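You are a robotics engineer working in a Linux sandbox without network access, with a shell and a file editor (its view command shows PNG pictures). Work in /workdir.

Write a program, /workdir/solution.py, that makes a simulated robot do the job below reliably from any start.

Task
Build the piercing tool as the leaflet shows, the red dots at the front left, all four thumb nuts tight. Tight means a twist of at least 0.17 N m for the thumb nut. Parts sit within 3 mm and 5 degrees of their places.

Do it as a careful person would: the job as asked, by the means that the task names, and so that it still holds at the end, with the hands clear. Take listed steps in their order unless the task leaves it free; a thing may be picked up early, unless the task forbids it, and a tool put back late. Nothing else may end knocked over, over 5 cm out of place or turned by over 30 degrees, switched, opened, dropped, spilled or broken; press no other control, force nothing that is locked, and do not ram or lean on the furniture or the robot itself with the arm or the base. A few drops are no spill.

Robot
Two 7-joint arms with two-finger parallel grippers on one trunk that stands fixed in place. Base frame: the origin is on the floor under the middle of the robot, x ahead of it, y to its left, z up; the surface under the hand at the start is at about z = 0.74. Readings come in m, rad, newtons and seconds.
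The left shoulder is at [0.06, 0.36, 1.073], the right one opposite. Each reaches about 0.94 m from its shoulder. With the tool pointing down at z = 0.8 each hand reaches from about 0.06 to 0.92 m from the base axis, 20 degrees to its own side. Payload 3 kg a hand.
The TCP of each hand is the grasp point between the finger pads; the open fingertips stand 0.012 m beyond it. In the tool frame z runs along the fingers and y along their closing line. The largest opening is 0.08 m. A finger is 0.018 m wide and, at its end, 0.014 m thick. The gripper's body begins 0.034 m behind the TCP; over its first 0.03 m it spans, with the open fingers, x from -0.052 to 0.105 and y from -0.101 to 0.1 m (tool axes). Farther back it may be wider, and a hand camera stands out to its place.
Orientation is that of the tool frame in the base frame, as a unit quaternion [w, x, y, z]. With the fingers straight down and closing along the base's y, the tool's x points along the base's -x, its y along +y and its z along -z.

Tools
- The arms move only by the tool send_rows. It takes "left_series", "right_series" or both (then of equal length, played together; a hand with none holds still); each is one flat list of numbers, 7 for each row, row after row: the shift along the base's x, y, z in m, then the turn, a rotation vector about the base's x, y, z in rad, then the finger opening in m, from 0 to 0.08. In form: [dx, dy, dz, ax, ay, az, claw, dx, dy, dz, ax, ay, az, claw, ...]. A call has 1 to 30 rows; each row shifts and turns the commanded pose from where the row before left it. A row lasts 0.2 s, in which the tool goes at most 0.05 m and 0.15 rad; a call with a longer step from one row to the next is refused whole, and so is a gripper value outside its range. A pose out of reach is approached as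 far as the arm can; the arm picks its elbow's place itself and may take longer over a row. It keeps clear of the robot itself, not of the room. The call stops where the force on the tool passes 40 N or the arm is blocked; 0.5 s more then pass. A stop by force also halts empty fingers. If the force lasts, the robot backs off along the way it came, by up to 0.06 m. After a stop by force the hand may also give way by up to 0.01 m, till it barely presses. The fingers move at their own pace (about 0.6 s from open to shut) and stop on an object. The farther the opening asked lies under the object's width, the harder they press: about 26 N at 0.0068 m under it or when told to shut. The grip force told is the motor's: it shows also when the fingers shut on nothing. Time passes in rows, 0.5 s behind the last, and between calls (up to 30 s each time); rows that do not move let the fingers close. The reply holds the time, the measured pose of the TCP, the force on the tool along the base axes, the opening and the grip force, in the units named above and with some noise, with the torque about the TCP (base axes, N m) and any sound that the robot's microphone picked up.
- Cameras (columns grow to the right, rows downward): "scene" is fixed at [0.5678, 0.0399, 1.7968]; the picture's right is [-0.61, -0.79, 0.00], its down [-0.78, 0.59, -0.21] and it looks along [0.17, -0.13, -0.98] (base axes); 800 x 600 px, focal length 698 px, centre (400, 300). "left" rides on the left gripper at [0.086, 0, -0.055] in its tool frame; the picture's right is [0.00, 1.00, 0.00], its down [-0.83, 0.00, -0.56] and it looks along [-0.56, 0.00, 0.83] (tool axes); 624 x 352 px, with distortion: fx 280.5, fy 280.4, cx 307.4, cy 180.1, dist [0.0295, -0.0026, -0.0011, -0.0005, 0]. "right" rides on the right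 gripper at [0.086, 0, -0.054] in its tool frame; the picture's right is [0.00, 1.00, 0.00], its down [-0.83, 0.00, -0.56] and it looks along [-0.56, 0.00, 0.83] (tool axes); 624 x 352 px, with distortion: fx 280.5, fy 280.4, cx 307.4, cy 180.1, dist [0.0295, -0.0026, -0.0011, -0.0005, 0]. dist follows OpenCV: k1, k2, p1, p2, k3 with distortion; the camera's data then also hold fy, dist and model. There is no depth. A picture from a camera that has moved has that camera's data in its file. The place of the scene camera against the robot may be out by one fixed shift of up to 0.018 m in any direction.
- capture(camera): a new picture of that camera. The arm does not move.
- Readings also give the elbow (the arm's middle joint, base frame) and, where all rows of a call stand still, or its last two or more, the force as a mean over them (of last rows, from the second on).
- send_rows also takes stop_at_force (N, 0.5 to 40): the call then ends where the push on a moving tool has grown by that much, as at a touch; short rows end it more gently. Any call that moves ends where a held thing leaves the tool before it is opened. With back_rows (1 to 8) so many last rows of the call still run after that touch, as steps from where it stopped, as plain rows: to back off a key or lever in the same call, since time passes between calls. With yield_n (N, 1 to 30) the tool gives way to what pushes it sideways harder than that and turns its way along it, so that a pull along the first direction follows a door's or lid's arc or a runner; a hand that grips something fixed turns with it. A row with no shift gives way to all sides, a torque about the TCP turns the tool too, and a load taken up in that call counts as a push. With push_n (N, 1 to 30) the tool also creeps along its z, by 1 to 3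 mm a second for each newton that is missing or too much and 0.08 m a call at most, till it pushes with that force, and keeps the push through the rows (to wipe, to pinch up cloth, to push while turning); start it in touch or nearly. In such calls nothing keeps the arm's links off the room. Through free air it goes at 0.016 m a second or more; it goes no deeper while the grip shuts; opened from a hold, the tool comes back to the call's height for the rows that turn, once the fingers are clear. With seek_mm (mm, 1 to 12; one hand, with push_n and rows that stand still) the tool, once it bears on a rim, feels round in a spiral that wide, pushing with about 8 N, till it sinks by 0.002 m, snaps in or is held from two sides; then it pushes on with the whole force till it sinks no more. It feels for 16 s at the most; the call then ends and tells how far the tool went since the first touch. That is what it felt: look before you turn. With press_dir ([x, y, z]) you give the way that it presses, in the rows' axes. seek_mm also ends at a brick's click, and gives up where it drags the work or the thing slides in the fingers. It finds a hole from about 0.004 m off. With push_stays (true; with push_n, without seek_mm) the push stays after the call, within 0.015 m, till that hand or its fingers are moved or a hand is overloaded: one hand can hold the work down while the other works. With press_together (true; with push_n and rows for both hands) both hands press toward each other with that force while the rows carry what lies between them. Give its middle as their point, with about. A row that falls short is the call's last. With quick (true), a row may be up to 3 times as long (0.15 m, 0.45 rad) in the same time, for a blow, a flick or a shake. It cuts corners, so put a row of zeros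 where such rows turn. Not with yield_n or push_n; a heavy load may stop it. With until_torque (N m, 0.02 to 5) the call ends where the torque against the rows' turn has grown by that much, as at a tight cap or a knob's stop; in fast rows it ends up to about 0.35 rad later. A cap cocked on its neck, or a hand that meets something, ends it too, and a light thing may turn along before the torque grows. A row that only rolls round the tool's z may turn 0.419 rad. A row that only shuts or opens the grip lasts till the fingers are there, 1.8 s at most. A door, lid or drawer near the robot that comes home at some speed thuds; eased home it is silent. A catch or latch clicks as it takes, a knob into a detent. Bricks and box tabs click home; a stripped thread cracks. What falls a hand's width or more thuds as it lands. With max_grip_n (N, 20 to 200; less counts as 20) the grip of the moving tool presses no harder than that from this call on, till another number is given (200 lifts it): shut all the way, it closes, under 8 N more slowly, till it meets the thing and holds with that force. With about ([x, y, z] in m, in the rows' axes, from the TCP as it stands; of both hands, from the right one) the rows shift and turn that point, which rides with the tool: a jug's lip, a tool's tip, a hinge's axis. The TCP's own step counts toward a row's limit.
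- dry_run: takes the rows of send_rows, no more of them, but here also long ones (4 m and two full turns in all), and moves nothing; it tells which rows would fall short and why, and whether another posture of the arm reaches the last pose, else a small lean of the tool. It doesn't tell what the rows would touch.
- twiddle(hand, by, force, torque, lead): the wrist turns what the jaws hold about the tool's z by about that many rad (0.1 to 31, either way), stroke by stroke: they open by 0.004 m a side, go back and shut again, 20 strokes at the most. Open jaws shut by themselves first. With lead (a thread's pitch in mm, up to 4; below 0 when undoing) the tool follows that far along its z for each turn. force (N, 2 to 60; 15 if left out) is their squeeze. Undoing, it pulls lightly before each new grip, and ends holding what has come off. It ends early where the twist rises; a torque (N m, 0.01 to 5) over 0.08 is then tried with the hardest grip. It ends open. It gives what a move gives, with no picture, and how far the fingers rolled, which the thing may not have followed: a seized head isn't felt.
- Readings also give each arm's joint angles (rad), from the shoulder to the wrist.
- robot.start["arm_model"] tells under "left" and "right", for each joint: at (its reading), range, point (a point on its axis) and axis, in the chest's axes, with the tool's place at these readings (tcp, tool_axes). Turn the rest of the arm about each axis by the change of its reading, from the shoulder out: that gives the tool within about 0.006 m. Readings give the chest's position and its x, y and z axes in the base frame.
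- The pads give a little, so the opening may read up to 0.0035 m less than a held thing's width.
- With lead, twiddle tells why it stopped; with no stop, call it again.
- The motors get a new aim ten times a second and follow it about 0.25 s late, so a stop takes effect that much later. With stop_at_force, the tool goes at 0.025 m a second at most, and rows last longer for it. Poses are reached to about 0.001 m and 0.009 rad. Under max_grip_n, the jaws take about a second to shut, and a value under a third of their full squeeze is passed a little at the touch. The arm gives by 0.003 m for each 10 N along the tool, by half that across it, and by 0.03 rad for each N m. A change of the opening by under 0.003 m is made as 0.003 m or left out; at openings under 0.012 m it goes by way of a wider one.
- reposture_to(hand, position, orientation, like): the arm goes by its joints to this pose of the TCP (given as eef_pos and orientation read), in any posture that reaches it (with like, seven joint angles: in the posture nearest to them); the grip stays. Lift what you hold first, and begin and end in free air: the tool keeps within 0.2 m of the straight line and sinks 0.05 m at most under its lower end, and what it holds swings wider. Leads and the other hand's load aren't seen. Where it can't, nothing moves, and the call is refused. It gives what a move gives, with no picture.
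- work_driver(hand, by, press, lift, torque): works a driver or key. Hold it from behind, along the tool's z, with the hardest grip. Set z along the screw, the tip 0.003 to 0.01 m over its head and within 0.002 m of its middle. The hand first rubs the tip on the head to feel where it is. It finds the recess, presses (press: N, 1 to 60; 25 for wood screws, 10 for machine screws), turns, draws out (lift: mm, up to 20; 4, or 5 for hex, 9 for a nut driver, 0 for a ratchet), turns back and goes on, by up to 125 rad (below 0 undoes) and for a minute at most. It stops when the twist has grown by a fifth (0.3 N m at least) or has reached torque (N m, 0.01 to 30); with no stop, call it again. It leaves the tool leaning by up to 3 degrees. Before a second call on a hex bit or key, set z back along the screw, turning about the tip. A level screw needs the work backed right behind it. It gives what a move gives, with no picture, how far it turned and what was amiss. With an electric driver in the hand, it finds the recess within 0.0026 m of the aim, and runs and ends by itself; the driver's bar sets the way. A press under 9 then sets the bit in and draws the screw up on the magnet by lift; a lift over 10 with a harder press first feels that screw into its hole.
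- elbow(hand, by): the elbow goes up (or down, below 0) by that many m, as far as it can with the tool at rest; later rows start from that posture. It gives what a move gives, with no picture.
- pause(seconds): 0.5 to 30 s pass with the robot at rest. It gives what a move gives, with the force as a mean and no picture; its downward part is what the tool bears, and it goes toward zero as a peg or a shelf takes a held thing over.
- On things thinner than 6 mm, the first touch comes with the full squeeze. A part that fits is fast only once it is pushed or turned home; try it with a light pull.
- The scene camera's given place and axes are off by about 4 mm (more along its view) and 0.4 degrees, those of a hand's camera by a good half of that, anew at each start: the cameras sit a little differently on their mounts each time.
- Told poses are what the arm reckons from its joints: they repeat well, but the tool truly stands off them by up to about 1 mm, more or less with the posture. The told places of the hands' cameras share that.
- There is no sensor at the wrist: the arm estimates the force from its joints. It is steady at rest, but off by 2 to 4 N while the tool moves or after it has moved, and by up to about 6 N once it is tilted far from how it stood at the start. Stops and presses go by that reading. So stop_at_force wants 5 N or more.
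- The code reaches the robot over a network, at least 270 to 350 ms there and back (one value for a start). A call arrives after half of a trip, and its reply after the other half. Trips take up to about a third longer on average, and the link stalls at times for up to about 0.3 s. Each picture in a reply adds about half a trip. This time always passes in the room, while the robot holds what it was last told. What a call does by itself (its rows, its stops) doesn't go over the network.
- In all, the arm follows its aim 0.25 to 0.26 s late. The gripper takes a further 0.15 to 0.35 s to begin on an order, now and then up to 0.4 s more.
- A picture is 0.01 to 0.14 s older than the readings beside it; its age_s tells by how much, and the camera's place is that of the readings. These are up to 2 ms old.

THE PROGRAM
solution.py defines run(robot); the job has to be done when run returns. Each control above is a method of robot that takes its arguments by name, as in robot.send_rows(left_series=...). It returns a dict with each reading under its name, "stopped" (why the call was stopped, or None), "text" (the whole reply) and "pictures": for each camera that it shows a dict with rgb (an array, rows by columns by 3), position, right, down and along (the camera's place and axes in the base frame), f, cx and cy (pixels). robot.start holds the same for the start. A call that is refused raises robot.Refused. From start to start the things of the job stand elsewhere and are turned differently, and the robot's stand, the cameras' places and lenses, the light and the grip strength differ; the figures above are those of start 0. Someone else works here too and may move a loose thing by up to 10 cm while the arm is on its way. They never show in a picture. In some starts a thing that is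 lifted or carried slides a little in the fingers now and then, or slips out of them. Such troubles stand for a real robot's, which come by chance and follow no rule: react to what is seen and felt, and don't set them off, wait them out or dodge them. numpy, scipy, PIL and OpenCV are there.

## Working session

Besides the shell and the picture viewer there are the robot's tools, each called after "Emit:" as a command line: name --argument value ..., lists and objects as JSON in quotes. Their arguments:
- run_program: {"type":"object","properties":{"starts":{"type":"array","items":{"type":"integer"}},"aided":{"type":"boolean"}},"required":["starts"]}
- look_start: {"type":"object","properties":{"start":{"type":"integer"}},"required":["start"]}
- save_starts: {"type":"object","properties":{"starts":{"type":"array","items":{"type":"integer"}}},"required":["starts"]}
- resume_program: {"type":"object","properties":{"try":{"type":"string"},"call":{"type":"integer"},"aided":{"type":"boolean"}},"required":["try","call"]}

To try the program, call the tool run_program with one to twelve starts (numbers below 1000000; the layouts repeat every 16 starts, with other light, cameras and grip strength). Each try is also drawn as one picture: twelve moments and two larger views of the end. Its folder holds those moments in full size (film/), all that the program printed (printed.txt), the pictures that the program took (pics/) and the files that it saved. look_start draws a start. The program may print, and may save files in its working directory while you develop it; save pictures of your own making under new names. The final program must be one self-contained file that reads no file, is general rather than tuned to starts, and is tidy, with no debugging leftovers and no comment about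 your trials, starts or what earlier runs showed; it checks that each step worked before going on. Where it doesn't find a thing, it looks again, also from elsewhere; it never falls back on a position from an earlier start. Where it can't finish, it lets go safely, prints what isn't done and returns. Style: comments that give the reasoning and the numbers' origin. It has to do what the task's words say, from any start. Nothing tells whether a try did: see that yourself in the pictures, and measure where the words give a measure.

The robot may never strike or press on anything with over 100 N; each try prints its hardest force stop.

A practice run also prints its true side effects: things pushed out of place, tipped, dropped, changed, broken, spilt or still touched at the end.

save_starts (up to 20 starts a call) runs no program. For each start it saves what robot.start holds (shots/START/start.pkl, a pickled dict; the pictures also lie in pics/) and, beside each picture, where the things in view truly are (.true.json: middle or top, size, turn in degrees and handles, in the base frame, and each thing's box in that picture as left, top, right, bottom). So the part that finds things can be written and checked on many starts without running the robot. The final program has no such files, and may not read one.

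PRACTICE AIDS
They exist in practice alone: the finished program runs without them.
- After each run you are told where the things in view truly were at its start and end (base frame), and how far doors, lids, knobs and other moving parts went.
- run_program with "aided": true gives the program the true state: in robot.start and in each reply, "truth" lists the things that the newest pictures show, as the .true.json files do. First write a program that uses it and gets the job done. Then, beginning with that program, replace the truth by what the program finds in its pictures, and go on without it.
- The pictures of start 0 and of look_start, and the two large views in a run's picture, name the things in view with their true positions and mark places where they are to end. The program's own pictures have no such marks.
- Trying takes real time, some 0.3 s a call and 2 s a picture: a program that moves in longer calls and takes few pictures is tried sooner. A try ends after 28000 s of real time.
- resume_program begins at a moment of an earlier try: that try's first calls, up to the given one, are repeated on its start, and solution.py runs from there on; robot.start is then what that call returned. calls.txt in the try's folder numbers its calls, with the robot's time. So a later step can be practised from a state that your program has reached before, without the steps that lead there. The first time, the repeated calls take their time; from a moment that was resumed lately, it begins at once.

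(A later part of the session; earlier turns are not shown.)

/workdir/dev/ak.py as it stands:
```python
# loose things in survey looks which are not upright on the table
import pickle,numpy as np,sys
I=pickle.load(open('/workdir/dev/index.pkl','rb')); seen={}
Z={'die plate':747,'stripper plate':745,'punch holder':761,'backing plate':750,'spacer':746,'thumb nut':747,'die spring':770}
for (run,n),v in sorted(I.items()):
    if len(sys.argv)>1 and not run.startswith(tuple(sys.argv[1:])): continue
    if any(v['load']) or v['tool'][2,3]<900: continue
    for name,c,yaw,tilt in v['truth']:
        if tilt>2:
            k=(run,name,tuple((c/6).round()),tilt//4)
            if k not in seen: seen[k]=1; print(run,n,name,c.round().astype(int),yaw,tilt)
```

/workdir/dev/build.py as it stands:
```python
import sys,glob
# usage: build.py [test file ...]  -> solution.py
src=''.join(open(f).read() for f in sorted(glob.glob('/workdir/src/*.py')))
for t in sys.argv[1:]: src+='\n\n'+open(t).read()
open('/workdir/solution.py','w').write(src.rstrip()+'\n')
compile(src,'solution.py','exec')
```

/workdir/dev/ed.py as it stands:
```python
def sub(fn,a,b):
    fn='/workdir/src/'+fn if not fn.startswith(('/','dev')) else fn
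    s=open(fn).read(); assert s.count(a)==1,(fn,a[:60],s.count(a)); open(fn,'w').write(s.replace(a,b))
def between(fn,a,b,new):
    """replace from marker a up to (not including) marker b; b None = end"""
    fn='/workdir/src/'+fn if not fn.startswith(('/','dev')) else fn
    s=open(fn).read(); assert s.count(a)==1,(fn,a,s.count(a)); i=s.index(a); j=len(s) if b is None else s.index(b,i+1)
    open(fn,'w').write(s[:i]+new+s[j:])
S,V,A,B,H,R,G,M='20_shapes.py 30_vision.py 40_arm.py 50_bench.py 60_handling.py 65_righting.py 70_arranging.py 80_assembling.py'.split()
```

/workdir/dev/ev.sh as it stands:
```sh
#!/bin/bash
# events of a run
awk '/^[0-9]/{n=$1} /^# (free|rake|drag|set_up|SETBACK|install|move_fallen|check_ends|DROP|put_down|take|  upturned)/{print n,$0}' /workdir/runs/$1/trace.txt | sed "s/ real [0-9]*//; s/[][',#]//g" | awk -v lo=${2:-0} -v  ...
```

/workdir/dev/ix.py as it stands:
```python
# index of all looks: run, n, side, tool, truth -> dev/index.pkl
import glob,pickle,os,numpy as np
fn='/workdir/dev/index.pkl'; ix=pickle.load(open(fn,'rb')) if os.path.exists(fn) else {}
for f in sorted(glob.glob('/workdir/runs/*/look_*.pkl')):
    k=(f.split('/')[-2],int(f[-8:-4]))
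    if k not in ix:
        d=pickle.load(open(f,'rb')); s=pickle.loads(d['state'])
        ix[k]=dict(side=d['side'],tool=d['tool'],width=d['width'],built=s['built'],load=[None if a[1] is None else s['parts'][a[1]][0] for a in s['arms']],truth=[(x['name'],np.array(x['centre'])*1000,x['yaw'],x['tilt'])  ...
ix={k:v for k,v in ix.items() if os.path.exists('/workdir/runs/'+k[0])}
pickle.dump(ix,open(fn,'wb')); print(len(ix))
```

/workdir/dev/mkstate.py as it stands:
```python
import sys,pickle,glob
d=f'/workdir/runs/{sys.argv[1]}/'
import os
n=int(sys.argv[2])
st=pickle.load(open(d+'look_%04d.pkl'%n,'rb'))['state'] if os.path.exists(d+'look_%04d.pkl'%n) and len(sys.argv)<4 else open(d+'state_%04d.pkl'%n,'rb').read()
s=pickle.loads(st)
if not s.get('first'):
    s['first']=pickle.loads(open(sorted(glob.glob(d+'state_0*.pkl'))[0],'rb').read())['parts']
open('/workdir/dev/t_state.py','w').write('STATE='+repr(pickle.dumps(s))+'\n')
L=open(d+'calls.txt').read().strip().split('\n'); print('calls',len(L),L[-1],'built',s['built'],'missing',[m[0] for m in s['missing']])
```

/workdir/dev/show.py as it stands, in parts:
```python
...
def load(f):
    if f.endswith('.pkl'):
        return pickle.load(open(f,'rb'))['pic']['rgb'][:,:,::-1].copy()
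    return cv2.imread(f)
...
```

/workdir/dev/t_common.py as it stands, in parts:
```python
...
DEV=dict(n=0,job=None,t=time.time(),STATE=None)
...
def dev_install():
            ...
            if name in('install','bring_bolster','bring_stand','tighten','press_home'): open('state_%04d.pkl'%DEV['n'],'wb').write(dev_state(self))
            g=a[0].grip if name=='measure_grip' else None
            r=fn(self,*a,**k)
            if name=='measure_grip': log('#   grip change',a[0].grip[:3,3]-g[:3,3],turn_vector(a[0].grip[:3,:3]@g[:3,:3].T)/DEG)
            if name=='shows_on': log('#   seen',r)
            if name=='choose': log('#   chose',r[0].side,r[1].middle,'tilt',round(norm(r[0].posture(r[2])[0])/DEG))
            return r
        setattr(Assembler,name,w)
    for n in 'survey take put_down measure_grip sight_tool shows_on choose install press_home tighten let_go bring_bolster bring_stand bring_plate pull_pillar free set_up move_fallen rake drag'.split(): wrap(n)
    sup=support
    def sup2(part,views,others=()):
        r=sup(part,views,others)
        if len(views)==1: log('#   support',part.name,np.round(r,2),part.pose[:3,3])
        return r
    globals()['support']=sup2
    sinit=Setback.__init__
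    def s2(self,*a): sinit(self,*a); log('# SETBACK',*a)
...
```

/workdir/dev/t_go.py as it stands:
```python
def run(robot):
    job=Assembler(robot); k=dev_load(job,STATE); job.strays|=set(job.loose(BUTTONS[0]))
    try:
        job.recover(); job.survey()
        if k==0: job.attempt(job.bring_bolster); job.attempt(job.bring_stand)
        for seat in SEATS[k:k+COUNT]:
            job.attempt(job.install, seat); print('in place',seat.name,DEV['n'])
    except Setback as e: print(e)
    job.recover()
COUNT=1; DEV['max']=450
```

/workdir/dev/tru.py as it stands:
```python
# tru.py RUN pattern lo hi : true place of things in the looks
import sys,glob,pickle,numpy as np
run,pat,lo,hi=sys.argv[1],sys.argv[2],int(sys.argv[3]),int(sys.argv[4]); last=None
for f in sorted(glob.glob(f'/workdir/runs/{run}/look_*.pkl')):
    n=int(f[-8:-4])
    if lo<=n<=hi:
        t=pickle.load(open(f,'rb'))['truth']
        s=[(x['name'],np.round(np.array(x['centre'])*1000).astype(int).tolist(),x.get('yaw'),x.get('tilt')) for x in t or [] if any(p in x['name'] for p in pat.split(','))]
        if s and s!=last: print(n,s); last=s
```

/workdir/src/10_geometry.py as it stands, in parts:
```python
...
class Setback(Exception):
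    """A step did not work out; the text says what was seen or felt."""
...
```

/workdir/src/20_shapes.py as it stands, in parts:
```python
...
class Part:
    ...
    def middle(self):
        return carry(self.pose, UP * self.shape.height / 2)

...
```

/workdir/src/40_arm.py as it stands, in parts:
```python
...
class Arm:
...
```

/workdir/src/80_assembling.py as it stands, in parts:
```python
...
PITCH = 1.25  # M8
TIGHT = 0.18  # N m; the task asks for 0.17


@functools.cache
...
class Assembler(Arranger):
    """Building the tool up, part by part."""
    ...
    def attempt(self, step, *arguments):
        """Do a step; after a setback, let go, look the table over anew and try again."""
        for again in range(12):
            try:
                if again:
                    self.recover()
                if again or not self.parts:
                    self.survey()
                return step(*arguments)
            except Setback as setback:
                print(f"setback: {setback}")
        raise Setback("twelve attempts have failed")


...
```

```bash
cd /workdir && python3 dev/tr.py 051_start85 64 81 | cut -c1-150; python3 dev/tru.py 051_start85 "small punch" 0 100;  dev/ev.sh 048_start86 240 310; python3 dev/mkstate.py 048_start86 298 s; python3 dev/build.py dev/t_common.py dev/t_state.py dev/t_go.py
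```

```text
64 1777.6 l 1 [0.3 -0.33 -2.14] 0.0 -> [701.2 -1.7 908.1] F [1.6, 1.3, 1.2] w 12.9 26.9 
65 1778.7 l 1 [0.76 0.15 -4.95] 0.0 -> [702.4 -1.8 902.6] F [0.5, 0.1, 1.8] w 12.9 27.1 
66 1780.4 l 25 [0. 0. -50.] 0.0 {saf: 6} -> [702.2 -1.9 900.2] F [0.2, 1.2, 2.1] w 12.9 27.4 stopped in row 4 (left hand): the force on the tool chang
67 1781.4 l 1 [0. 0. 2.95] 0.0 -> [702.2 -1.7 903.5] F [0.6, 1.5, 1.4] w 12.9 27.0 
68 1782.4 l 1 [-0.24 -2.85 -0.35] 0.0 -> [702.4 -4.3 902.8] F [0.6, 1.5, 1.0] w 12.9 27.3 
69 1784.2 l 8 [0. 0. -15.] 0.0 {saf: 6} -> [702.6 -4.5 899.9] F [0.7, 1.4, 1.3] w 12.9 26.5 stopped in row 5 (left hand): the force on the tool change
70 1785.3 l 1 [0. 0. 3.25] 0.0 -> [702.6 -4.4 903.1] F [1.0, 2.1, 0.4] w 12.9 26.6 
71 1786.3 l 1 [-0.64 5.85 0.05] 0.0 -> [701.1 1.3 902.9] F [1.2, 1.5, -0.7] w 12.9 27.0 
72 1787.3 l 1 [0.86 0.15 0.25] 0.0 -> [702.3 1.1 904.5] F [0.9, 1.5, -0.9] w 12.9 26.7 
73 1788.4 l 1 [-0.34 0.35 -1.35] 0.0 -> [701.9 2.3 902.4] F [2.4, 1.5, -0.6] w 12.9 27.4 
74 1790.8 l 8 [0. 0. -15.] 0.0 {saf: 6} -> [701.5 1.8 887.] F [1.2, 1.9, 0.9] w 12.9 26.9 
75 1792.9 l 6 [-0. -6. 0.] 0.0 {saf: 10} -> [702. -3.8 886.9] F [1.3, 2.8, 0.6] w 12.9 26.8 
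76 1794.3 l 3 [0. 3. 0.] 0.0 -> [702.7 -0.9 887.7] F [0.6, 0.9, -0.3] w 12.9 27.1 
77 1799.0 l 18 [0. 0. -35.] 0.0 {saf: 6} -> [701.9 -1.4 856.3] F [0.0, 0.9, 1.4] w 12.9 27.0 stopped in row 18 (left hand): the force on the tool chan
78 1800.2 l 1 [0. 0. 0.] 22.9 -> [701.9 -1.4 856.3] F [0.2, 1.1, 1.2] w 22.9 0.1 
79 1801.8 l 4 [0. 0. 25.] 22.9 -> [701.8 -1.1 880.8] F [1.0, 0.9, 1.1] w 22.9 0.0 
80 1801.8 capture l
# shows_on ['small punch', '', ''] real 1201 
# support small punch [0.81 0.95] [702.57 -2.34 795.93] 
# seen True 
# let_go ['left'] real 1201 
81 1803.9 l 1 [0. 0. 0.] 32.9 -> [701.8 -1.2 880.6] F [0.6, 0.3, 2.1] w 32.9 0.0 
9 [('small punch', [855, 115, 774], -67.0, 6)]
63 [('small punch', [701, -4, 877], 32.0, 6)]
80 [('small punch', [702, -1, 824], 33.0, 0)]
241  SETBACK the fingers met something on the way to the die plate
298  install die plate
298  free die plate
298  take right punch holder 
307  put_down right  
calls 658 658 1264.8 s reposture_to built 0 missing []
```

Emit:
resume_program --try "048_start86" --call 298 --aided true

```text
start 86: the program ran to its end; ended at 879 s after 174 calls; force stops 0; side effects: none; picture: runs/052_start86/film.png
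truly, at the start (base frame, m): bolster middle [0.773, -0.11, 0.796], turned -73.0 degrees; die plate middle [0.93, -0.307, 0.747], turned -87.0 degrees; small die button middle [0.753, 0.143, 0.751], turned -58.0 degrees; small punch middle [0.911, 0.161, 0.773], turned -127.0 degrees; medium die button middle [0.803, 0.048, 0.751], turned -101.0 degrees; medium punch middle [0.881, 0.121, 0.773], turned -127.0 degrees; large die button middle [0.648, 0.003, 0.751], turned -87.0 degrees; large punch middle [0.941, 0.201, 0.773], turned -127.0 degrees; spacer middle [0.804, 0.11, 0.746], turned -88.0 degrees; spacer middle [0.697, 0.073, 0.746], turned -91.0 degrees; stripper plate middle [0.816, -0.345, 0.745], turned -82.0 degrees; die spring middle [0.598, 0.227, 0.77], turned -76.0 degrees; die spring middle [0.741, 0.232, 0.77], turned -110.0 degrees; punch holder middle [0.751, -0.479, 0.761], turned 2.0 degrees; backing plate middle [0.713, -0.339, 0.75], turned -87.0 degrees; thumb nut middle [0.614, -0.041, 0.747], turned -74.0 degrees
truly, at the end (base frame, m): bolster middle [0.691, -0.051, 0.796], turned -87.0 degrees; die plate middle [0.691, -0.051, 0.772], turned -86.0 degrees; small die button middle [0.753, 0.143, 0.751], turned -58.0 degrees; small punch middle [0.876, 0.17, 0.773], turned -127.0 degrees; medium die button middle [0.803, 0.048, 0.751], turned -101.0 degrees; medium punch middle [0.841, 0.135, 0.773], turned -136.0 degrees; large die button middle [0.6, 0.02, 0.751], turned -97.0 degrees; large punch middle [0.913, 0.205, 0.773], turned -137.0 degrees; spacer middle [0.79, 0.19, 0.746], turned -108.0 degrees; spacer middle [0.67, 0.129, 0.746], turned -101.0 degrees; stripper plate middle [0.63, -0.341, 0.745], turned -82.0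 degrees; die spring middle [0.598, 0.227, 0.77], turned -76.0 degrees; die spring middle [0.741, 0.232, 0.77], turned -110.0 degrees; punch holder middle [0.769, -0.501, 0.761], turned 2.0 degrees; backing plate middle [0.74, -0.342, 0.75], turned -92.0 degrees; thumb nut middle [0.614, -0.041, 0.747], turned -74.0 degrees
in place die plate 167
```

```bash
cd /workdir && python3 - <<'E'
exec(open('dev/ed.py').read())
sub(M,"for again in range(12):","for again in range(ATTEMPTS):")
sub(M,'raise Setback("twelve attempts have failed")','raise Setback(f"{ATTEMPTS} attempts have failed")')
sub(M,"TIGHT = 0.18  # N m; the task asks for 0.17\n","TIGHT = 0.18  # N m; the task asks for 0.17\nATTEMPTS = 12  # for each step; a fallen part may take several before it stands again\n")
sub('dev/t_common.py',"free set_up move_fallen rake drag'","free set_up rake drag check_ends'")
E
cat > dev/t_stress.py <<'E'
ATTEMPTS=5; DEV['max']=1900
def stress():
    S=dict(t=None,n=0,rng=None,last=None)
    take=Assembler.take
    def take2(self,arm,part,tool):
        if S['rng'] is None: S['rng']=np.random.default_rng(int(abs(part.middle.sum())*1000)+SEED)
        S['t']=None; take(self,arm,part,tool); r=S['rng']
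        if S['n']<6 and S['last'] is not part and r.random()<(PR if part.shape.round else PP):
            S['t']=arm.link.readings['time_s']+r.uniform(0.3,4.3); S['last']=part
    Assembler.take=take2
    send=Arm.send
    def send2(self,rows,**o):
        if S['t'] and self.load and not o:
            k=max(0,int((S['t']-self.link.readings['time_s']-0.6)/0.2))
            if k<len(rows):
                S['t']=None; S['n']+=1; self.opening=self.width+8
                rows=[[*r[:6],r[6] if i<k else self.opening/1000] for i,r in enumerate(rows[:k+3])]
                send(self,rows); self.aim=self.pose; DEV['log']('# DROP',self.load.name); print('DROP',self.load.name,DEV['n'],end=' ')
                raise Setback('dev')
        elif o: S['t']=None
        return send(self,rows,**o)
    Arm.send=send2
    Assembler.tighten=lambda self,seat: None
    import builtins
    def pr(*a,**k):
        if not str(a[0]).startswith(('in place','setback: dev')) or 'upper right' in a[0]: builtins.print(*a,**k)
    globals()['print']=pr
SEED=0; PR=0.13; PP=0.35
stress()
E
python3 dev/build.py dev/t_common.py dev/t_stress.py
```

```text
(no output)
```

Emit:
run_program --starts '[96,97,98,99,100,101,102,104,106,107,110,111]' --aided true

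```text
start 96: the program ran to its end; ended at 3661 s after 1729 calls; force stops 0; side effects: none; picture: runs/053_start96/film.png
truly, at the start (base frame, m): bolster middle [0.793, -0.109, 0.796], turned -82.0 degrees; die plate middle [0.901, -0.27, 0.747], turned -92.0 degrees; small die button middle [0.678, 0.186, 0.751], turned -86.0 degrees; small punch middle [0.881, 0.172, 0.773], turned -118.0 degrees; medium die button middle [0.754, 0.067, 0.751], turned -124.0 degrees; medium punch middle [0.857, 0.128, 0.773], turned -118.0 degrees; large die button middle [0.782, 0.107, 0.751], turned -69.0 degrees; large punch middle [0.904, 0.216, 0.773], turned -118.0 degrees; spacer middle [0.608, -0.054, 0.746], turned -90.0 degrees; spacer middle [0.679, 0.127, 0.746], turned -55.0 degrees; stripper plate middle [0.75, -0.371, 0.745], turned -88.0 degrees; die spring middle [0.624, 0.12, 0.77], turned -118.0 degrees; die spring middle [0.719, 0.175, 0.77], turned -81.0 degrees; punch holder middle [0.767, -0.509, 0.761], turned -16.0 degrees; backing plate middle [0.654, -0.356, 0.75], turned -126.0 degrees; thumb nut middle [0.703, -0.031, 0.747], turned -60.0 degrees
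truly, at the end (base frame, m): bolster middle [0.698, -0.047, 0.796], turned -90.0 degrees; die plate middle [0.697, -0.047, 0.772], turned -90.0 degrees; small punch middle [0.881, 0.172, 0.773], turned -118.0 degrees; medium punch middle [0.857, 0.128, 0.773], turned -118.0 degrees; large punch middle [0.904, 0.216, 0.773], turned -118.0 degrees; spacer middle [0.697, -0.099, 0.785], turned -5.0 degrees; stripper plate middle [0.698, -0.047, 0.796], turned -90.0 degrees; die spring middle [0.697, -0.145, 0.795], turned 92.0 degrees; die spring middle [0.698, 0.052, 0.795], turned -91.0 degrees; punch holder middle [0.792, -0.114, 0.761], turned -96.0 degrees; backing plate middle [0.654, -0.356, 0.75], turned -126.0 degrees; thumb nut middle [0.591, 0.18, 0.747], turned 20.0 degrees; thumb nut middle [0.698, 0.005, 0.815], turned 139.0 degrees; thumb nut middle [0.589, -0.17, 0.747], turned -99.0 degrees; thumb nut middle [0.697, -0.099, 0.815], turned 115.0 degrees
setback: what was held has slipped out
DROP small die button 297 setback: the small die button does not show where it should be
setback: the small die button does not show where it should be
setback: the small die button does not show where it should be
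DROP medium die button 835 setback: the punch holder has slid too far to be carried over the tool
setback: what was held has slipped out
DROP punch holder 1272 setback: no hand can bring the punch holder to its seat
setback: no hand can bring the punch holder to its seat
5 attempts have failed; not done: punch holder, small punch, medium punch, large punch, backing plate, upper left thumb nut, upper right thumb nut

start 97: the program ran to its end; ended at 2225 s after 984 calls; force stops 0; side effects: none; picture: runs/053_start97/film.png
truly, at the start (base frame, m): bolster middle [0.769, -0.139, 0.796], turned -98.0 degrees; die plate middle [0.914, -0.234, 0.747], turned -79.0 degrees; small die button middle [0.799, 0.204, 0.751], turned -110.0 degrees; small punch middle [0.897, 0.12, 0.773], turned -71.0 degrees; medium die button middle [0.779, 0.028, 0.751], turned -67.0 degrees; medium punch middle [0.913, 0.073, 0.773], turned -71.0 degrees; large die button middle [0.795, 0.143, 0.751], turned -108.0 degrees; large punch middle [0.88, 0.167, 0.773], turned -71.0 degrees; spacer middle [0.636, 0.066, 0.746], turned -78.0 degrees; spacer middle [0.695, 0.069, 0.746], turned -72.0 degrees; stripper plate middle [0.788, -0.355, 0.745], turned -76.0 degrees; die spring middle [0.656, 0.237, 0.77], turned -64.0 degrees; die spring middle [0.73, 0.219, 0.77], turned -105.0 degrees; punch holder middle [0.719, -0.5, 0.761], turned -17.0 degrees; backing plate middle [0.641, -0.363, 0.75], turned -75.0 degrees; thumb nut middle [0.594, -0.089, 0.747], turned -96.0 degrees
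truly, at the end (base frame, m): bolster middle [0.705, -0.029, 0.796], turned -88.0 degrees; die plate middle [0.705, -0.029, 0.772], turned -88.0 degrees; small die button middle [0.704, -0.003, 0.776], turned -122.0 degrees; small punch middle [0.86, 0.129, 0.773], turned -71.0 degrees; medium die button middle [0.589, 0.205, 0.748], turned -104.0 degrees; medium punch middle [0.873, 0.081, 0.773], turned -76.0 degrees; large die button middle [0.795, 0.143, 0.751], turned -108.0 degrees; large punch middle [0.85, 0.178, 0.773], turned -77.0 degrees; spacer middle [0.611, 0.07, 0.746], turned -138.0 degrees; spacer middle [0.681, 0.151, 0.746], turned -103.0 degrees; stripper plate middle [0.788, -0.355, 0.745], turned -76.0 degrees; die spring middle [0.656, 0.237, 0.77], turned -64.0 degrees; die spring middle [0.73, 0.219, 0.77], turned -105.0 degrees; punch holder middle [0.719, -0.5, 0.761], turned -17.0 degrees; backing plate middle [0.641, -0.363, 0.75], turned -75.0 degrees; thumb nut middle [0.594, -0.089, 0.747], turned -96.0 degrees
setback: the bolster does not get to its site
DROP thumb nut 311 setback: the medium die button does not show on its seat
setback: the fingers met something on the way to the medium die button
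setback: the fingers met something on the way to the medium die button
setback: something is in the way where the medium die button was to be put down
setback: the medium die button does not show where it should be
5 attempts have failed; not done: medium die button, large die button, left spacer, right spacer, stripper plate, lower left thumb nut, lower right thumb nut, left die spring, right die spring, punch holder, small punch, medium punch, large punch, backing plate, upper left thumb nut, upper right thumb nut

start 98: the program ran to its end; ended at 2648 s after 1255 calls; force stops 0; side effects: none; picture: runs/053_start98/film.png
truly, at the start (base frame, m): bolster middle [0.817, -0.107, 0.796], turned -118.0 degrees; die plate middle [0.928, -0.324, 0.747], turned -108.0 degrees; small die button middle [0.761, 0.147, 0.751], turned -97.0 degrees; small punch middle [0.841, 0.18, 0.773], turned -97.0 degrees; medium die button middle [0.76, 0.068, 0.751], turned -56.0 degrees; medium punch middle [0.835, 0.131, 0.773], turned -97.0 degrees; large die button middle [0.821, 0.045, 0.751], turned -79.0 degrees; large punch middle [0.848, 0.23, 0.773], turned -97.0 degrees; spacer middle [0.687, 0.046, 0.746], turned -63.0 degrees; spacer middle [0.664, 0.111, 0.746], turned -79.0 degrees; stripper plate middle [0.824, -0.322, 0.745], turned -111.0 degrees; die spring middle [0.674, 0.184, 0.77], turned -75.0 degrees; die spring middle [0.771, 0.243, 0.77], turned -88.0 degrees; punch holder middle [0.766, -0.498, 0.761], turned 12.0 degrees; backing plate middle [0.693, -0.358, 0.75], turned -81.0 degrees; thumb nut middle [0.637, -0.012, 0.747], turned -121.0 degrees
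truly, at the end (base frame, m): bolster middle [0.715, -0.022, 0.796], turned -88.0 degrees; die plate middle [0.714, -0.022, 0.772], turned -88.0 degrees; small punch middle [0.714, 0.004, 0.823], turned -26.0 degrees; medium punch middle [0.715, -0.02, 0.823], turned -36.0 degrees; large punch middle [0.716, -0.047, 0.823], turned -117.0 degrees; spacer middle [0.716, -0.074, 0.785], turned 88.0 degrees; stripper plate middle [0.715, -0.022, 0.796], turned -88.0 degrees; die spring middle [0.711, 0.078, 0.795], turned -84.0 degrees; die spring middle [0.718, -0.12, 0.795], turned 103.0 degrees; punch holder middle [0.715, -0.022, 0.847], turned -88.0 degrees; backing plate middle [0.715, -0.022, 0.85], turned -88.0 degrees; thumb nut middle [0.713, 0.03, 0.815], turned 157.0 degrees; thumb nut middle [0.716, -0.074, 0.815], turned 137.0 degrees; thumb nut middle [0.716, -0.074, 0.873], turned 137.0 degrees; thumb nut middle [0.713, 0.03, 0.873], turned 152.0 degrees
setback: the medium die button does not show where it should be
DROP die plate 337 DROP large die button 521 DROP stripper plate 806 DROP punch holder 994 DROP large punch 1116 in place: upper right thumb nut

start 99: the program did not end by itself; ended at 1227 s after 628 calls; force stops 0; side effects: press button large is still touched; picture: runs/053_start99/film.png
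truly, at the start (base frame, m): bolster middle [0.786, -0.113, 0.796], turned -78.0 degrees; die plate middle [0.868, -0.35, 0.747], turned -73.0 degrees; small die button middle [0.803, 0.177, 0.751], turned -92.0 degrees; small punch middle [0.854, 0.165, 0.773], turned -87.0 degrees; medium die button middle [0.67, 0.033, 0.751], turned -70.0 degrees; medium punch middle [0.857, 0.115, 0.773], turned -87.0 degrees; large die button middle [0.764, 0.133, 0.751], turned -64.0 degrees; large punch middle [0.852, 0.215, 0.773], turned -87.0 degrees; spacer middle [0.698, 0.083, 0.746], turned -119.0 degrees; spacer middle [0.635, 0.098, 0.746], turned -98.0 degrees; stripper plate middle [0.715, -0.337, 0.745], turned -99.0 degrees; die spring middle [0.717, 0.246, 0.77], turned -94.0 degrees; die spring middle [0.782, 0.257, 0.77], turned -78.0 degrees; punch holder middle [0.695, -0.458, 0.761], turned 4.0 degrees; backing plate middle [0.603, -0.332, 0.75], turned -94.0 degrees; thumb nut middle [0.647, -0.021, 0.747], turned -64.0 degrees
truly, at the end (base frame, m): bolster middle [0.697, -0.044, 0.796], turned -90.0 degrees; die plate middle [0.696, -0.044, 0.772], turned -90.0 degrees; small die button middle [0.696, -0.018, 0.776], turned -144.0 degrees; small punch middle [0.854, 0.165, 0.773], turned -87.0 degrees; medium die button middle [0.696, -0.043, 0.776], turned -101.0 degrees; medium punch middle [0.857, 0.115, 0.773], turned -87.0 degrees; large die button middle [0.66, 0.19, 0.815], turned 45.0 degrees; large punch middle [0.852, 0.215, 0.773], turned -87.0 degrees; spacer middle [0.7, 0.14, 0.746], turned -109.0 degrees; spacer middle [0.635, 0.098, 0.746], turned -98.0 degrees; stripper plate middle [0.715, -0.337, 0.745], turned -99.0 degrees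; die spring middle [0.717, 0.246, 0.77], turned -94.0 degrees; die spring middle [0.782, 0.257, 0.77], turned -78.0 degrees; punch holder middle [0.695, -0.458, 0.761], turned 4.0 degrees; backing plate middle [0.603, -0.332, 0.75], turned -94.0 degrees; thumb nut middle [0.599, -0.17, 0.747], turned -74.0 degrees
setback: the bolster does not get to its site
DROP large die button 445

start 100: the program ran to its end; ended at 1729 s after 845 calls; force stops 0; side effects: none; picture: runs/053_start100/film.png
truly, at the start (base frame, m): bolster middle [0.752, -0.096, 0.796], turned -93.0 degrees; die plate middle [0.865, -0.298, 0.747], turned -74.0 degrees; small die button middle [0.66, 0.178, 0.751], turned -114.0 degrees; small punch middle [0.851, 0.026, 0.773], turned -84.0 degrees; medium die button middle [0.78, 0.077, 0.751], turned -112.0 degrees; medium punch middle [0.856, -0.024, 0.773], turned -84.0 degrees; large die button middle [0.849, 0.153, 0.751], turned -101.0 degrees; large punch middle [0.845, 0.076, 0.773], turned -84.0 degrees; spacer middle [0.583, -0.036, 0.746], turned -125.0 degrees; spacer middle [0.608, 0.103, 0.746], turned -89.0 degrees; stripper plate middle [0.782, -0.32, 0.745], turned -98.0 degrees; die spring middle [0.615, 0.17, 0.77], turned -78.0 degrees; die spring middle [0.731, 0.186, 0.77], turned -67.0 degrees; punch holder middle [0.823, -0.51, 0.761], turned 28.0 degrees; backing plate middle [0.686, -0.342, 0.75], turned -105.0 degrees; thumb nut middle [0.668, 0.031, 0.747], turned -123.0 degrees
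truly, at the end (base frame, m): bolster middle [0.67, -0.051, 0.796], turned -86.0 degrees; die plate middle [0.671, -0.052, 0.772], turned -86.0 degrees; small punch middle [0.669, -0.025, 0.823], turned 39.0 degrees; medium punch middle [0.67, -0.049, 0.823], turned 13.0 degrees; large punch middle [0.672, -0.076, 0.823], turned -21.0 degrees; spacer middle [0.674, -0.103, 0.785], turned 41.0 degrees; stripper plate middle [0.67, -0.052, 0.796], turned -86.0 degrees; die spring middle [0.663, 0.048, 0.795], turned -88.0 degrees; die spring middle [0.677, -0.149, 0.795], turned 132.0 degrees; punch holder middle [0.67, -0.051, 0.847], turned -86.0 degrees; backing plate middle [0.67, -0.051, 0.85], turned -86.0 degrees; thumb nut middle [0.667, 0.001, 0.815], turned 120.0 degrees; thumb nut middle [0.674, -0.103, 0.815], turned 141.0 degrees; thumb nut middle [0.674, -0.103, 0.873], turned 129.0 degrees; thumb nut middle [0.667, 0.001, 0.873], turned 164.0 degrees
DROP punch holder 531 DROP thumb nut 716 in place: upper right thumb nut

start 101: the program ran to its end; ended at 3380 s after 1580 calls; force stops 0; side effects: none; picture: runs/053_start101/film.png
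truly, at the start (base frame, m): bolster middle [0.765, -0.135, 0.796], turned -104.0 degrees; die plate middle [0.901, -0.229, 0.747], turned -110.0 degrees; small die button middle [0.815, 0.198, 0.751], turned -90.0 degrees; small punch middle [0.879, 0.108, 0.773], turned -86.0 degrees; medium die button middle [0.817, 0.088, 0.751], turned -80.0 degrees; medium punch middle [0.883, 0.059, 0.773], turned -86.0 degrees; large die button middle [0.791, 0.029, 0.751], turned -57.0 degrees; large punch middle [0.876, 0.158, 0.773], turned -86.0 degrees; spacer middle [0.748, 0.092, 0.746], turned -101.0 degrees; spacer middle [0.584, 0.05, 0.746], turned -55.0 degrees; stripper plate middle [0.765, -0.374, 0.745], turned -121.0 degrees; die spring middle [0.691, 0.173, 0.77], turned -113.0 degrees; die spring middle [0.785, 0.25, 0.77], turned -63.0 degrees; punch holder middle [0.726, -0.511, 0.761], turned 15.0 degrees; backing plate middle [0.626, -0.362, 0.75], turned -109.0 degrees; thumb nut middle [0.667, -0.008, 0.747], turned -77.0 degrees
truly, at the end (base frame, m): bolster middle [0.704, -0.027, 0.796], turned -88.0 degrees; die plate middle [0.704, -0.027, 0.772], turned -88.0 degrees; small punch middle [0.704, -0.001, 0.823], turned 24.0 degrees; medium punch middle [0.704, -0.025, 0.823], turned -2.0 degrees; large punch middle [0.705, -0.052, 0.823], turned -23.0 degrees; spacer middle [0.706, -0.079, 0.785], turned 39.0 degrees; stripper plate middle [0.704, -0.027, 0.796], turned -88.0 degrees; die spring middle [0.701, 0.073, 0.795], turned -124.0 degrees; die spring middle [0.707, -0.125, 0.795], turned 126.0 degrees; punch holder middle [0.704, -0.027, 0.847], turned -88.0 degrees; backing plate middle [0.705, -0.027, 0.85], turned -88.0 degrees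; thumb nut middle [0.703, 0.025, 0.815], turned -179.0 degrees; thumb nut middle [0.706, -0.079, 0.815], turned -153.0 degrees; thumb nut middle [0.703, 0.025, 0.873], turned 137.0 degrees; thumb nut middle [0.706, -0.079, 0.873], turned -156.0 degrees
setback: the thumb nut does not show where it should be
setback: what was held has slipped out
DROP medium die button 480 setback: what was held has slipped out
setback: what was held has slipped out
setback: what was held has slipped out
setback: what was held has slipped out
setback: what was held has slipped out
DROP thumb nut 1431 in place: upper right thumb nut

start 102: the program ran to its end; ended at 1512 s after 732 calls; force stops 0; side effects: none; picture: runs/053_start102/film.png
truly, at the start (base frame, m): bolster middle [0.773, -0.11, 0.796], turned -73.0 degrees; die plate middle [0.93, -0.307, 0.747], turned -87.0 degrees; small die button middle [0.753, 0.143, 0.751], turned -58.0 degrees; small punch middle [0.911, 0.161, 0.773], turned -127.0 degrees; medium die button middle [0.803, 0.048, 0.751], turned -101.0 degrees; medium punch middle [0.881, 0.121, 0.773], turned -127.0 degrees; large die button middle [0.648, 0.003, 0.751], turned -87.0 degrees; large punch middle [0.941, 0.201, 0.773], turned -127.0 degrees; spacer middle [0.804, 0.11, 0.746], turned -88.0 degrees; spacer middle [0.697, 0.073, 0.746], turned -91.0 degrees; stripper plate middle [0.816, -0.345, 0.745], turned -82.0 degrees; die spring middle [0.598, 0.227, 0.77], turned -76.0 degrees; die spring middle [0.741, 0.232, 0.77], turned -110.0 degrees; punch holder middle [0.751, -0.479, 0.761], turned 2.0 degrees; backing plate middle [0.713, -0.339, 0.75], turned -87.0 degrees; thumb nut middle [0.614, -0.041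, 0.747], turned -74.0 degrees
truly, at the end (base frame, m): bolster middle [0.691, -0.05, 0.796], turned -88.0 degrees; die plate middle [0.691, -0.05, 0.772], turned -88.0 degrees; small punch middle [0.69, -0.024, 0.823], turned -37.0 degrees; medium punch middle [0.691, -0.048, 0.823], turned -56.0 degrees; large punch middle [0.692, -0.075, 0.823], turned -67.0 degrees; spacer middle [0.693, -0.102, 0.785], turned 22.0 degrees; stripper plate middle [0.691, -0.05, 0.796], turned -88.0 degrees; die spring middle [0.695, -0.148, 0.795], turned 125.0 degrees; die spring middle [0.687, 0.049, 0.795], turned -119.0 degrees; punch holder middle [0.691, -0.05, 0.847], turned -88.0 degrees; backing plate middle [0.691, -0.05, 0.85], turned -88.0 degrees; thumb nut middle [0.693, -0.102, 0.873], turned -149.0 degrees; thumb nut middle [0.689, 0.002, 0.815], turned 142.0 degrees; thumb nut middle [0.693, -0.102, 0.815], turned 138.0 degrees; thumb nut middle [0.689, 0.002, 0.873], turned 163.0 degrees
DROP punch holder 531 in place: upper right thumb nut

start 104: the program ran to its end; ended at 1778 s after 835 calls; force stops 0; side effects: none; picture: runs/053_start104/film.png
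truly, at the start (base frame, m): bolster middle [0.755, -0.094, 0.796], turned -100.0 degrees; die plate middle [0.895, -0.211, 0.747], turned -103.0 degrees; small die button middle [0.673, 0.057, 0.751], turned -58.0 degrees; small punch middle [0.88, 0.047, 0.773], turned -101.0 degrees; medium die button middle [0.79, 0.077, 0.751], turned -89.0 degrees; medium punch middle [0.87, -0.002, 0.773], turned -101.0 degrees; large die button middle [0.812, 0.126, 0.751], turned -95.0 degrees; large punch middle [0.89, 0.096, 0.773], turned -101.0 degrees; spacer middle [0.754, 0.123, 0.746], turned -99.0 degrees; spacer middle [0.647, 0.131, 0.746], turned -77.0 degrees; stripper plate middle [0.77, -0.367, 0.745], turned -94.0 degrees; die spring middle [0.834, 0.2, 0.77], turned -51.0 degrees; die spring middle [0.708, 0.175, 0.77], turned -114.0 degrees; punch holder middle [0.776, -0.514, 0.761], turned -19.0 degrees; backing plate middle [0.642, -0.36, 0.75], turned -101.0 degrees; thumb nut middle [0.618, -0.129, 0.747], turned -68.0 degrees
truly, at the end (base frame, m): bolster middle [0.692, -0.048, 0.796], turned -87.0 degrees; die plate middle [0.692, -0.047, 0.772], turned -87.0 degrees; small punch middle [0.691, -0.022, 0.823], turned 0.0 degrees; medium punch middle [0.692, -0.046, 0.823], turned -25.0 degrees; large punch middle [0.693, -0.073, 0.823], turned -47.0 degrees; spacer middle [0.695, -0.099, 0.785], turned 84.0 degrees; stripper plate middle [0.692, -0.048, 0.796], turned -87.0 degrees; die spring middle [0.696, -0.145, 0.795], turned -142.0 degrees; die spring middle [0.688, 0.051, 0.795], turned -124.0 degrees; punch holder middle [0.692, -0.047, 0.847], turned -87.0 degrees; backing plate middle [0.692, -0.047, 0.85], turned -87.0 degrees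; thumb nut middle [0.695, -0.1, 0.815], turned -161.0 degrees; thumb nut middle [0.69, 0.004, 0.815], turned 160.0 degrees; thumb nut middle [0.69, 0.004, 0.873], turned 178.0 degrees; thumb nut middle [0.695, -0.099, 0.873], turned -82.0 degrees
DROP punch holder 507 DROP thumb nut 667 DROP thumb nut 728 in place: upper right thumb nut

start 106: the program ran to its end; ended at 1962 s after 933 calls; force stops 0; side effects: none; picture: runs/053_start106/film.png
truly, at the start (base frame, m): bolster middle [0.77, -0.12, 0.796], turned -105.0 degrees; die plate middle [0.923, -0.286, 0.747], turned -101.0 degrees; small die button middle [0.673, 0.108, 0.751], turned -85.0 degrees; small punch middle [0.885, 0.131, 0.773], turned -57.0 degrees; medium die button middle [0.784, 0.11, 0.751], turned -120.0 degrees; medium punch middle [0.913, 0.09, 0.773], turned -57.0 degrees; large die button middle [0.718, 0.164, 0.751], turned -85.0 degrees; large punch middle [0.858, 0.173, 0.773], turned -57.0 degrees; spacer middle [0.717, 0.072, 0.746], turned -83.0 degrees; spacer middle [0.667, 0.01, 0.746], turned -77.0 degrees; stripper plate middle [0.785, -0.385, 0.745], turned -84.0 degrees; die spring middle [0.589, 0.144, 0.77], turned -123.0 degrees; die spring middle [0.662, 0.176, 0.77], turned -89.0 degrees; punch holder middle [0.701, -0.51, 0.761], turned 3.0 degrees; backing plate middle [0.634, -0.342, 0.75], turned -89.0 degrees; thumb nut middle [0.628, -0.032, 0.747], turned -89.0 degrees
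truly, at the end (base frame, m): bolster middle [0.695, -0.049, 0.796], turned -90.0 degrees; die plate middle [0.695, -0.048, 0.772], turned -90.0 degrees; small punch middle [0.695, -0.023, 0.823], turned 58.0 degrees; medium punch middle [0.695, -0.047, 0.823], turned 31.0 degrees; large punch middle [0.695, -0.074, 0.823], turned -71.0 degrees; spacer middle [0.695, -0.101, 0.785], turned 67.0 degrees; stripper plate middle [0.695, -0.049, 0.796], turned -90.0 degrees; die spring middle [0.696, -0.146, 0.795], turned 86.0 degrees; die spring middle [0.694, 0.051, 0.795], turned -98.0 degrees; punch holder middle [0.695, -0.049, 0.847], turned -90.0 degrees; backing plate middle [0.695, -0.049, 0.85], turned -90.0 degrees; thumb nut middle [0.695, 0.003, 0.815], turned -177.0 degrees; thumb nut middle [0.695, -0.101, 0.815], turned -180.0 degrees; thumb nut middle [0.695, 0.003, 0.873], turned 115.0 degrees; thumb nut middle [0.695, -0.101, 0.873], turned 160.0 degrees
DROP thumb nut 79 DROP spacer 165 DROP stripper plate 503 DROP punch holder 670 setback: what was held has slipped out
in place: upper right thumb nut

start 107: the program ran to its end; ended at 1963 s after 884 calls; force stops 0; side effects: none; picture: runs/053_start107/film.png
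truly, at the start (base frame, m): bolster middle [0.814, -0.12, 0.796], turned -68.0 degrees; die plate middle [0.903, -0.364, 0.747], turned -97.0 degrees; small die button middle [0.804, 0.129, 0.751], turned -85.0 degrees; small punch middle [0.907, 0.131, 0.773], turned -85.0 degrees; medium die button middle [0.685, 0.008, 0.751], turned -66.0 degrees; medium punch middle [0.911, 0.081, 0.773], turned -85.0 degrees; large die button middle [0.83, 0.076, 0.751], turned -99.0 degrees; large punch middle [0.902, 0.181, 0.773], turned -85.0 degrees; spacer middle [0.625, 0.023, 0.746], turned -124.0 degrees; spacer middle [0.802, 0.172, 0.746], turned -75.0 degrees; stripper plate middle [0.774, -0.353, 0.745], turned -121.0 degrees; die spring middle [0.603, 0.117, 0.77], turned -106.0 degrees; die spring middle [0.711, 0.205, 0.77], turned -65.0 degrees; punch holder middle [0.821, -0.503, 0.761], turned -4.0 degrees; backing plate middle [0.657, -0.345, 0.75], turned -106.0 degrees; thumb nut middle [0.62, -0.031, 0.747], turned -85.0 degrees
truly, at the end (base frame, m): bolster middle [0.691, -0.051, 0.796], turned -86.0 degrees; die plate middle [0.691, -0.051, 0.772], turned -86.0 degrees; small punch middle [0.689, -0.025, 0.823], turned 1.0 degrees; medium punch middle [0.69, -0.049, 0.823], turned -16.0 degrees; large punch middle [0.692, -0.076, 0.823], turned -37.0 degrees; spacer middle [0.694, -0.103, 0.785], turned -24.0 degrees; stripper plate middle [0.691, -0.051, 0.796], turned -86.0 degrees; die spring middle [0.683, 0.049, 0.795], turned -106.0 degrees; die spring middle [0.698, -0.149, 0.795], turned 144.0 degrees; punch holder middle [0.691, -0.051, 0.847], turned -86.0 degrees; backing plate middle [0.691, -0.051, 0.85], turned -86.0 degrees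; thumb nut middle [0.687, 0.001, 0.873], turned 170.0 degrees; thumb nut middle [0.694, -0.102, 0.815], turned 108.0 degrees; thumb nut middle [0.687, 0.001, 0.815], turned 167.0 degrees; thumb nut middle [0.694, -0.103, 0.873], turned -86.0 degrees
setback: the large die button does not show where it should be
DROP die plate 286 DROP punch holder 648 in place: upper right thumb nut

start 110: the program ran to its end; ended at 2955 s after 1336 calls; force stops 0; side effects: press spacer on the floor; picture: runs/053_start110/film.png
truly, at the start (base frame, m): bolster middle [0.754, -0.14, 0.796], turned -89.0 degrees; die plate middle [0.884, -0.254, 0.747], turned -86.0 degrees; small die button middle [0.729, 0.209, 0.751], turned -82.0 degrees; small punch middle [0.862, 0.035, 0.773], turned -99.0 degrees; medium die button middle [0.785, 0.033, 0.751], turned -123.0 degrees; medium punch middle [0.854, -0.014, 0.773], turned -99.0 degrees; large die button middle [0.661, 0.03, 0.751], turned -66.0 degrees; large punch middle [0.869, 0.084, 0.773], turned -99.0 degrees; spacer middle [0.615, 0.014, 0.746], turned -94.0 degrees; spacer middle [0.603, 0.103, 0.746], turned -69.0 degrees; stripper plate middle [0.802, -0.344, 0.745], turned -77.0 degrees; die spring middle [0.603, 0.148, 0.77], turned -99.0 degrees; die spring middle [0.693, 0.169, 0.77], turned -97.0 degrees; punch holder middle [0.759, -0.494, 0.761], turned 17.0 degrees; backing plate middle [0.594, -0.335, 0.75], turned -89.0 degrees; thumb nut middle [0.615, -0.069, 0.747], turned -115.0 degrees
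truly, at the end (base frame, m): bolster middle [0.706, -0.031, 0.796], turned -89.0 degrees; die plate middle [0.705, -0.03, 0.772], turned -89.0 degrees; small die button middle [0.705, -0.004, 0.776], turned -172.0 degrees; small punch middle [0.837, 0.044, 0.773], turned -99.0 degrees; medium die button middle [0.706, -0.028, 0.776], turned -40.0 degrees; medium punch middle [0.824, -0.005, 0.773], turned -105.0 degrees; large die button middle [0.706, -0.055, 0.776], turned -95.0 degrees; large punch middle [0.851, 0.092, 0.773], turned -106.0 degrees; spacer middle [0.704, 0.021, 0.785], turned -59.0 degrees; stripper plate middle [0.75, -0.34, 0.745], turned -77.0 degrees; die spring middle [0.603, 0.148, 0.77], turned -99.0 degrees; die spring middle [0.693, 0.169, 0.77], turned -97.0 degrees; punch holder middle [0.759, -0.494, 0.761], turned 17.0 degrees; backing plate middle [0.594, -0.335, 0.75], turned -89.0 degrees; thumb nut middle [0.615, -0.069, 0.747], turned -115.0 degrees; thumb nut middle [0.662, -0.214, 0.747], turned -59.0 degrees
DROP thumb nut 101 setback: the bolster does not get to its site
DROP spacer 545 setback: no hand can get at the spacer
not to be seen: spacer
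setback: the spacer has not been found
setback: no hand can get at the spacer
setback: no hand can get at the spacer
not to be seen: spacer
setback: the spacer has not been found
5 attempts have failed; not done: right spacer, stripper plate, lower left thumb nut, lower right thumb nut, left die spring, right die spring, punch holder, small punch, medium punch, large punch, backing plate, upper left thumb nut, upper right thumb nut

start 111: the program ran to its end; ended at 2195 s after 1017 calls; force stops 0; side effects: none; picture: runs/053_start111/film.png
truly, at the start (base frame, m): bolster middle [0.806, -0.112, 0.796], turned -115.0 degrees; die plate middle [0.89, -0.319, 0.747], turned -121.0 degrees; small die button middle [0.768, 0.169, 0.751], turned -76.0 degrees; small punch middle [0.865, 0.146, 0.773], turned -116.0 degrees; medium die button middle [0.759, 0.055, 0.751], turned -88.0 degrees; medium punch middle [0.844, 0.101, 0.773], turned -116.0 degrees; large die button middle [0.767, 0.105, 0.751], turned -99.0 degrees; large punch middle [0.887, 0.191, 0.773], turned -116.0 degrees; spacer middle [0.681, 0.054, 0.746], turned -81.0 degrees; spacer middle [0.684, 0.143, 0.746], turned -107.0 degrees; stripper plate middle [0.741, -0.355, 0.745], turned -91.0 degrees; die spring middle [0.601, 0.14, 0.77], turned -108.0 degrees; die spring middle [0.674, 0.205, 0.77], turned -101.0 degrees; punch holder middle [0.87, -0.492, 0.761], turned 12.0 degrees; backing plate middle [0.617, -0.34, 0.75], turned -91.0 degrees; thumb nut middle [0.596, -0.07, 0.747], turned -84.0 degrees
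truly, at the end (base frame, m): bolster middle [0.68, -0.05, 0.796], turned -86.0 degrees; die plate middle [0.679, -0.05, 0.772], turned -86.0 degrees; small punch middle [0.678, -0.024, 0.823], turned -15.0 degrees; medium punch middle [0.679, -0.048, 0.823], turned -4.0 degrees; large punch middle [0.681, -0.075, 0.823], turned -44.0 degrees; spacer middle [0.676, 0.002, 0.785], turned -101.0 degrees; spacer middle [0.683, -0.102, 0.785], turned 3.0 degrees; stripper plate middle [0.68, -0.05, 0.796], turned -86.0 degrees; die spring middle [0.674, 0.049, 0.795], turned -108.0 degrees; die spring middle [0.686, -0.148, 0.795], turned 99.0 degrees; punch holder middle [0.68, -0.05, 0.847], turned -86.0 degrees; backing plate middle [0.68, -0.05, 0.85], turned -86.0 degrees; thumb nut middle [0.683, -0.102, 0.815], turned 174.0 degrees; thumb nut middle [0.676, 0.002, 0.815], turned -138.0 degrees; thumb nut middle [0.676, 0.002, 0.873], turned 141.0 degrees; thumb nut middle [0.683, -0.102, 0.873], turned 139.0 degrees
DROP die plate 236 DROP stripper plate 555 DROP punch holder 734 DROP backing plate 897 in place: upper right thumb nut
```

```bash
cd /workdir; python3 dev/ix.py; python3 dev/ak.py 053 | awk '{printf "%s;  ", $0; if (NR%2==0) print ""}' | sed 's/053_start//g'; echo; grep -h "stop_at_force': 33" runs/053_start99/trace.txt | sed 's/  */ /g; s/J \[[^]]*\]//' | cut -c1-190 | head -12
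```

```text
9931
101 337 small die button [791 200 747] -94.0 90;  101 489 medium die button [754 214 748] -15.0 90;  
101 662 medium die button [751 232 748] -9.0 90;  101 726 medium die button [853 239 748] 9.0 90;  
110 554 spacer [403 698  10] -123.0 90;  96 306 small die button [648  16 747] -3.0 90;  
96 386 small die button [633  56 747] -2.0 90;  96 465 small die button [618  56 747] 178.0 90;  
96 626 small die button [645 124 751] 157.0 180;  96 844 medium die button [757 109 748] -33.0 90;  
97 568 medium die button [705 -28 784] -70.0 49;  98 531 large die button [655  11 750] 83.0 90;  
99 454 large die button [766 163 751] 52.0 180;  
135 261.6 send_rows r 21 [-39.47 45.93 0. ] 0.0 {'stop_at_force': 33} -> [747.5 -2. 823.8] F [1.3, 0.3, 0.0] w 16.1 37.9  stopped in row 14 (right hand): the force on the tool changed by as 
147 283.2 send_rows r 17 [-30.04 38.5 0. ] 0.0 {'stop_at_force': 33} -> [740.1 2.6 823.7] F [-1.0, -0.4, 0.7] w 16.1 38.0  stopped in row 9 (right hand): the force on the tool changed by as 
159 305.0 send_rows r 27 [-47.04 63.58 0. ] 0.0 {'stop_at_force': 33} -> [737.4 5.8 825.5] F [-3.0, -0.1, -0.2] w 15.8 37.9  stopped in row 8 (right hand): the force on the tool changed by a
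171 327.8 send_rows r 26 [-43.57 61.06 0. ] 0.0 {'stop_at_force': 33} -> [732.2 10.4 825.2] F [-4.8, -0.3, 1.4] w 15.8 38.0  stopped in row 9 (right hand): the force on the tool changed by a
183 349.8 send_rows r 23 [-38. 56.59 0. ] 0.0 {'stop_at_force': 33} -> [727.5 15. 824.8] F [-3.8, 2.0, 0.2] w 15.8 37.6  stopped in row 9 (right hand): the force on the tool changed by as mu
195 372.0 send_rows r 21 [-33.32 51.73 0. ] 0.0 {'stop_at_force': 33} -> [725.7 17.4 825.5] F [-0.8, 1.7, 0.3] w 15.6 38.0  stopped in row 8 (right hand): the force on the tool changed by as
207 399.0 send_rows r 20 [-31.57 49.65 0. ] 0.0 {'stop_at_force': 33} -> [718.4 26.8 822.7] F [-3.3, 1.2, 0.9] w 15.6 37.7  stopped in row 10 (right hand): the force on the tool changed by a
219 421.2 send_rows r 16 [-23.64 40.42 0. ] 0.0 {'stop_at_force': 33} -> [714.2 31.2 824. ] F [-1.6, 2.6, 1.3] w 15.8 38.1  stopped in row 8 (right hand): the force on the tool changed by as
231 444.1 send_rows r 14 [-20.11 35.84 0. ] 0.0 {'stop_at_force': 33} -> [705.3 50.4 821.7] F [-0.6, 2.6, -1.4] w 15.8 37.7  stopped in row 13 (right hand): the force on the tool changed by 
243 470.8 send_rows r 16 [-47.06 -3.91 0. ] 0.0 {'stop_at_force': 33} -> [ 737.5 -142.7 824.6] F [14.5, -11.6, 0.3] w 18.7 38.2  
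308 602.4 send_rows r 16 [-45.59 7.51 0. ] 0.0 {'stop_at_force': 33} -> [ 720. -147.2 822.5] F [-4.0, -2.1, 1.4] w 19.0 37.9  stopped in row 9 (right hand): the force on the tool changed by 
320 630.8 send_rows l 8 [10.02 21.52 0. ] 0.0 {'stop_at_force': 33} -> [699.7 56.4 822.5] F [-9.7, -20.7, -0.5] w 15.8 37.9  
```

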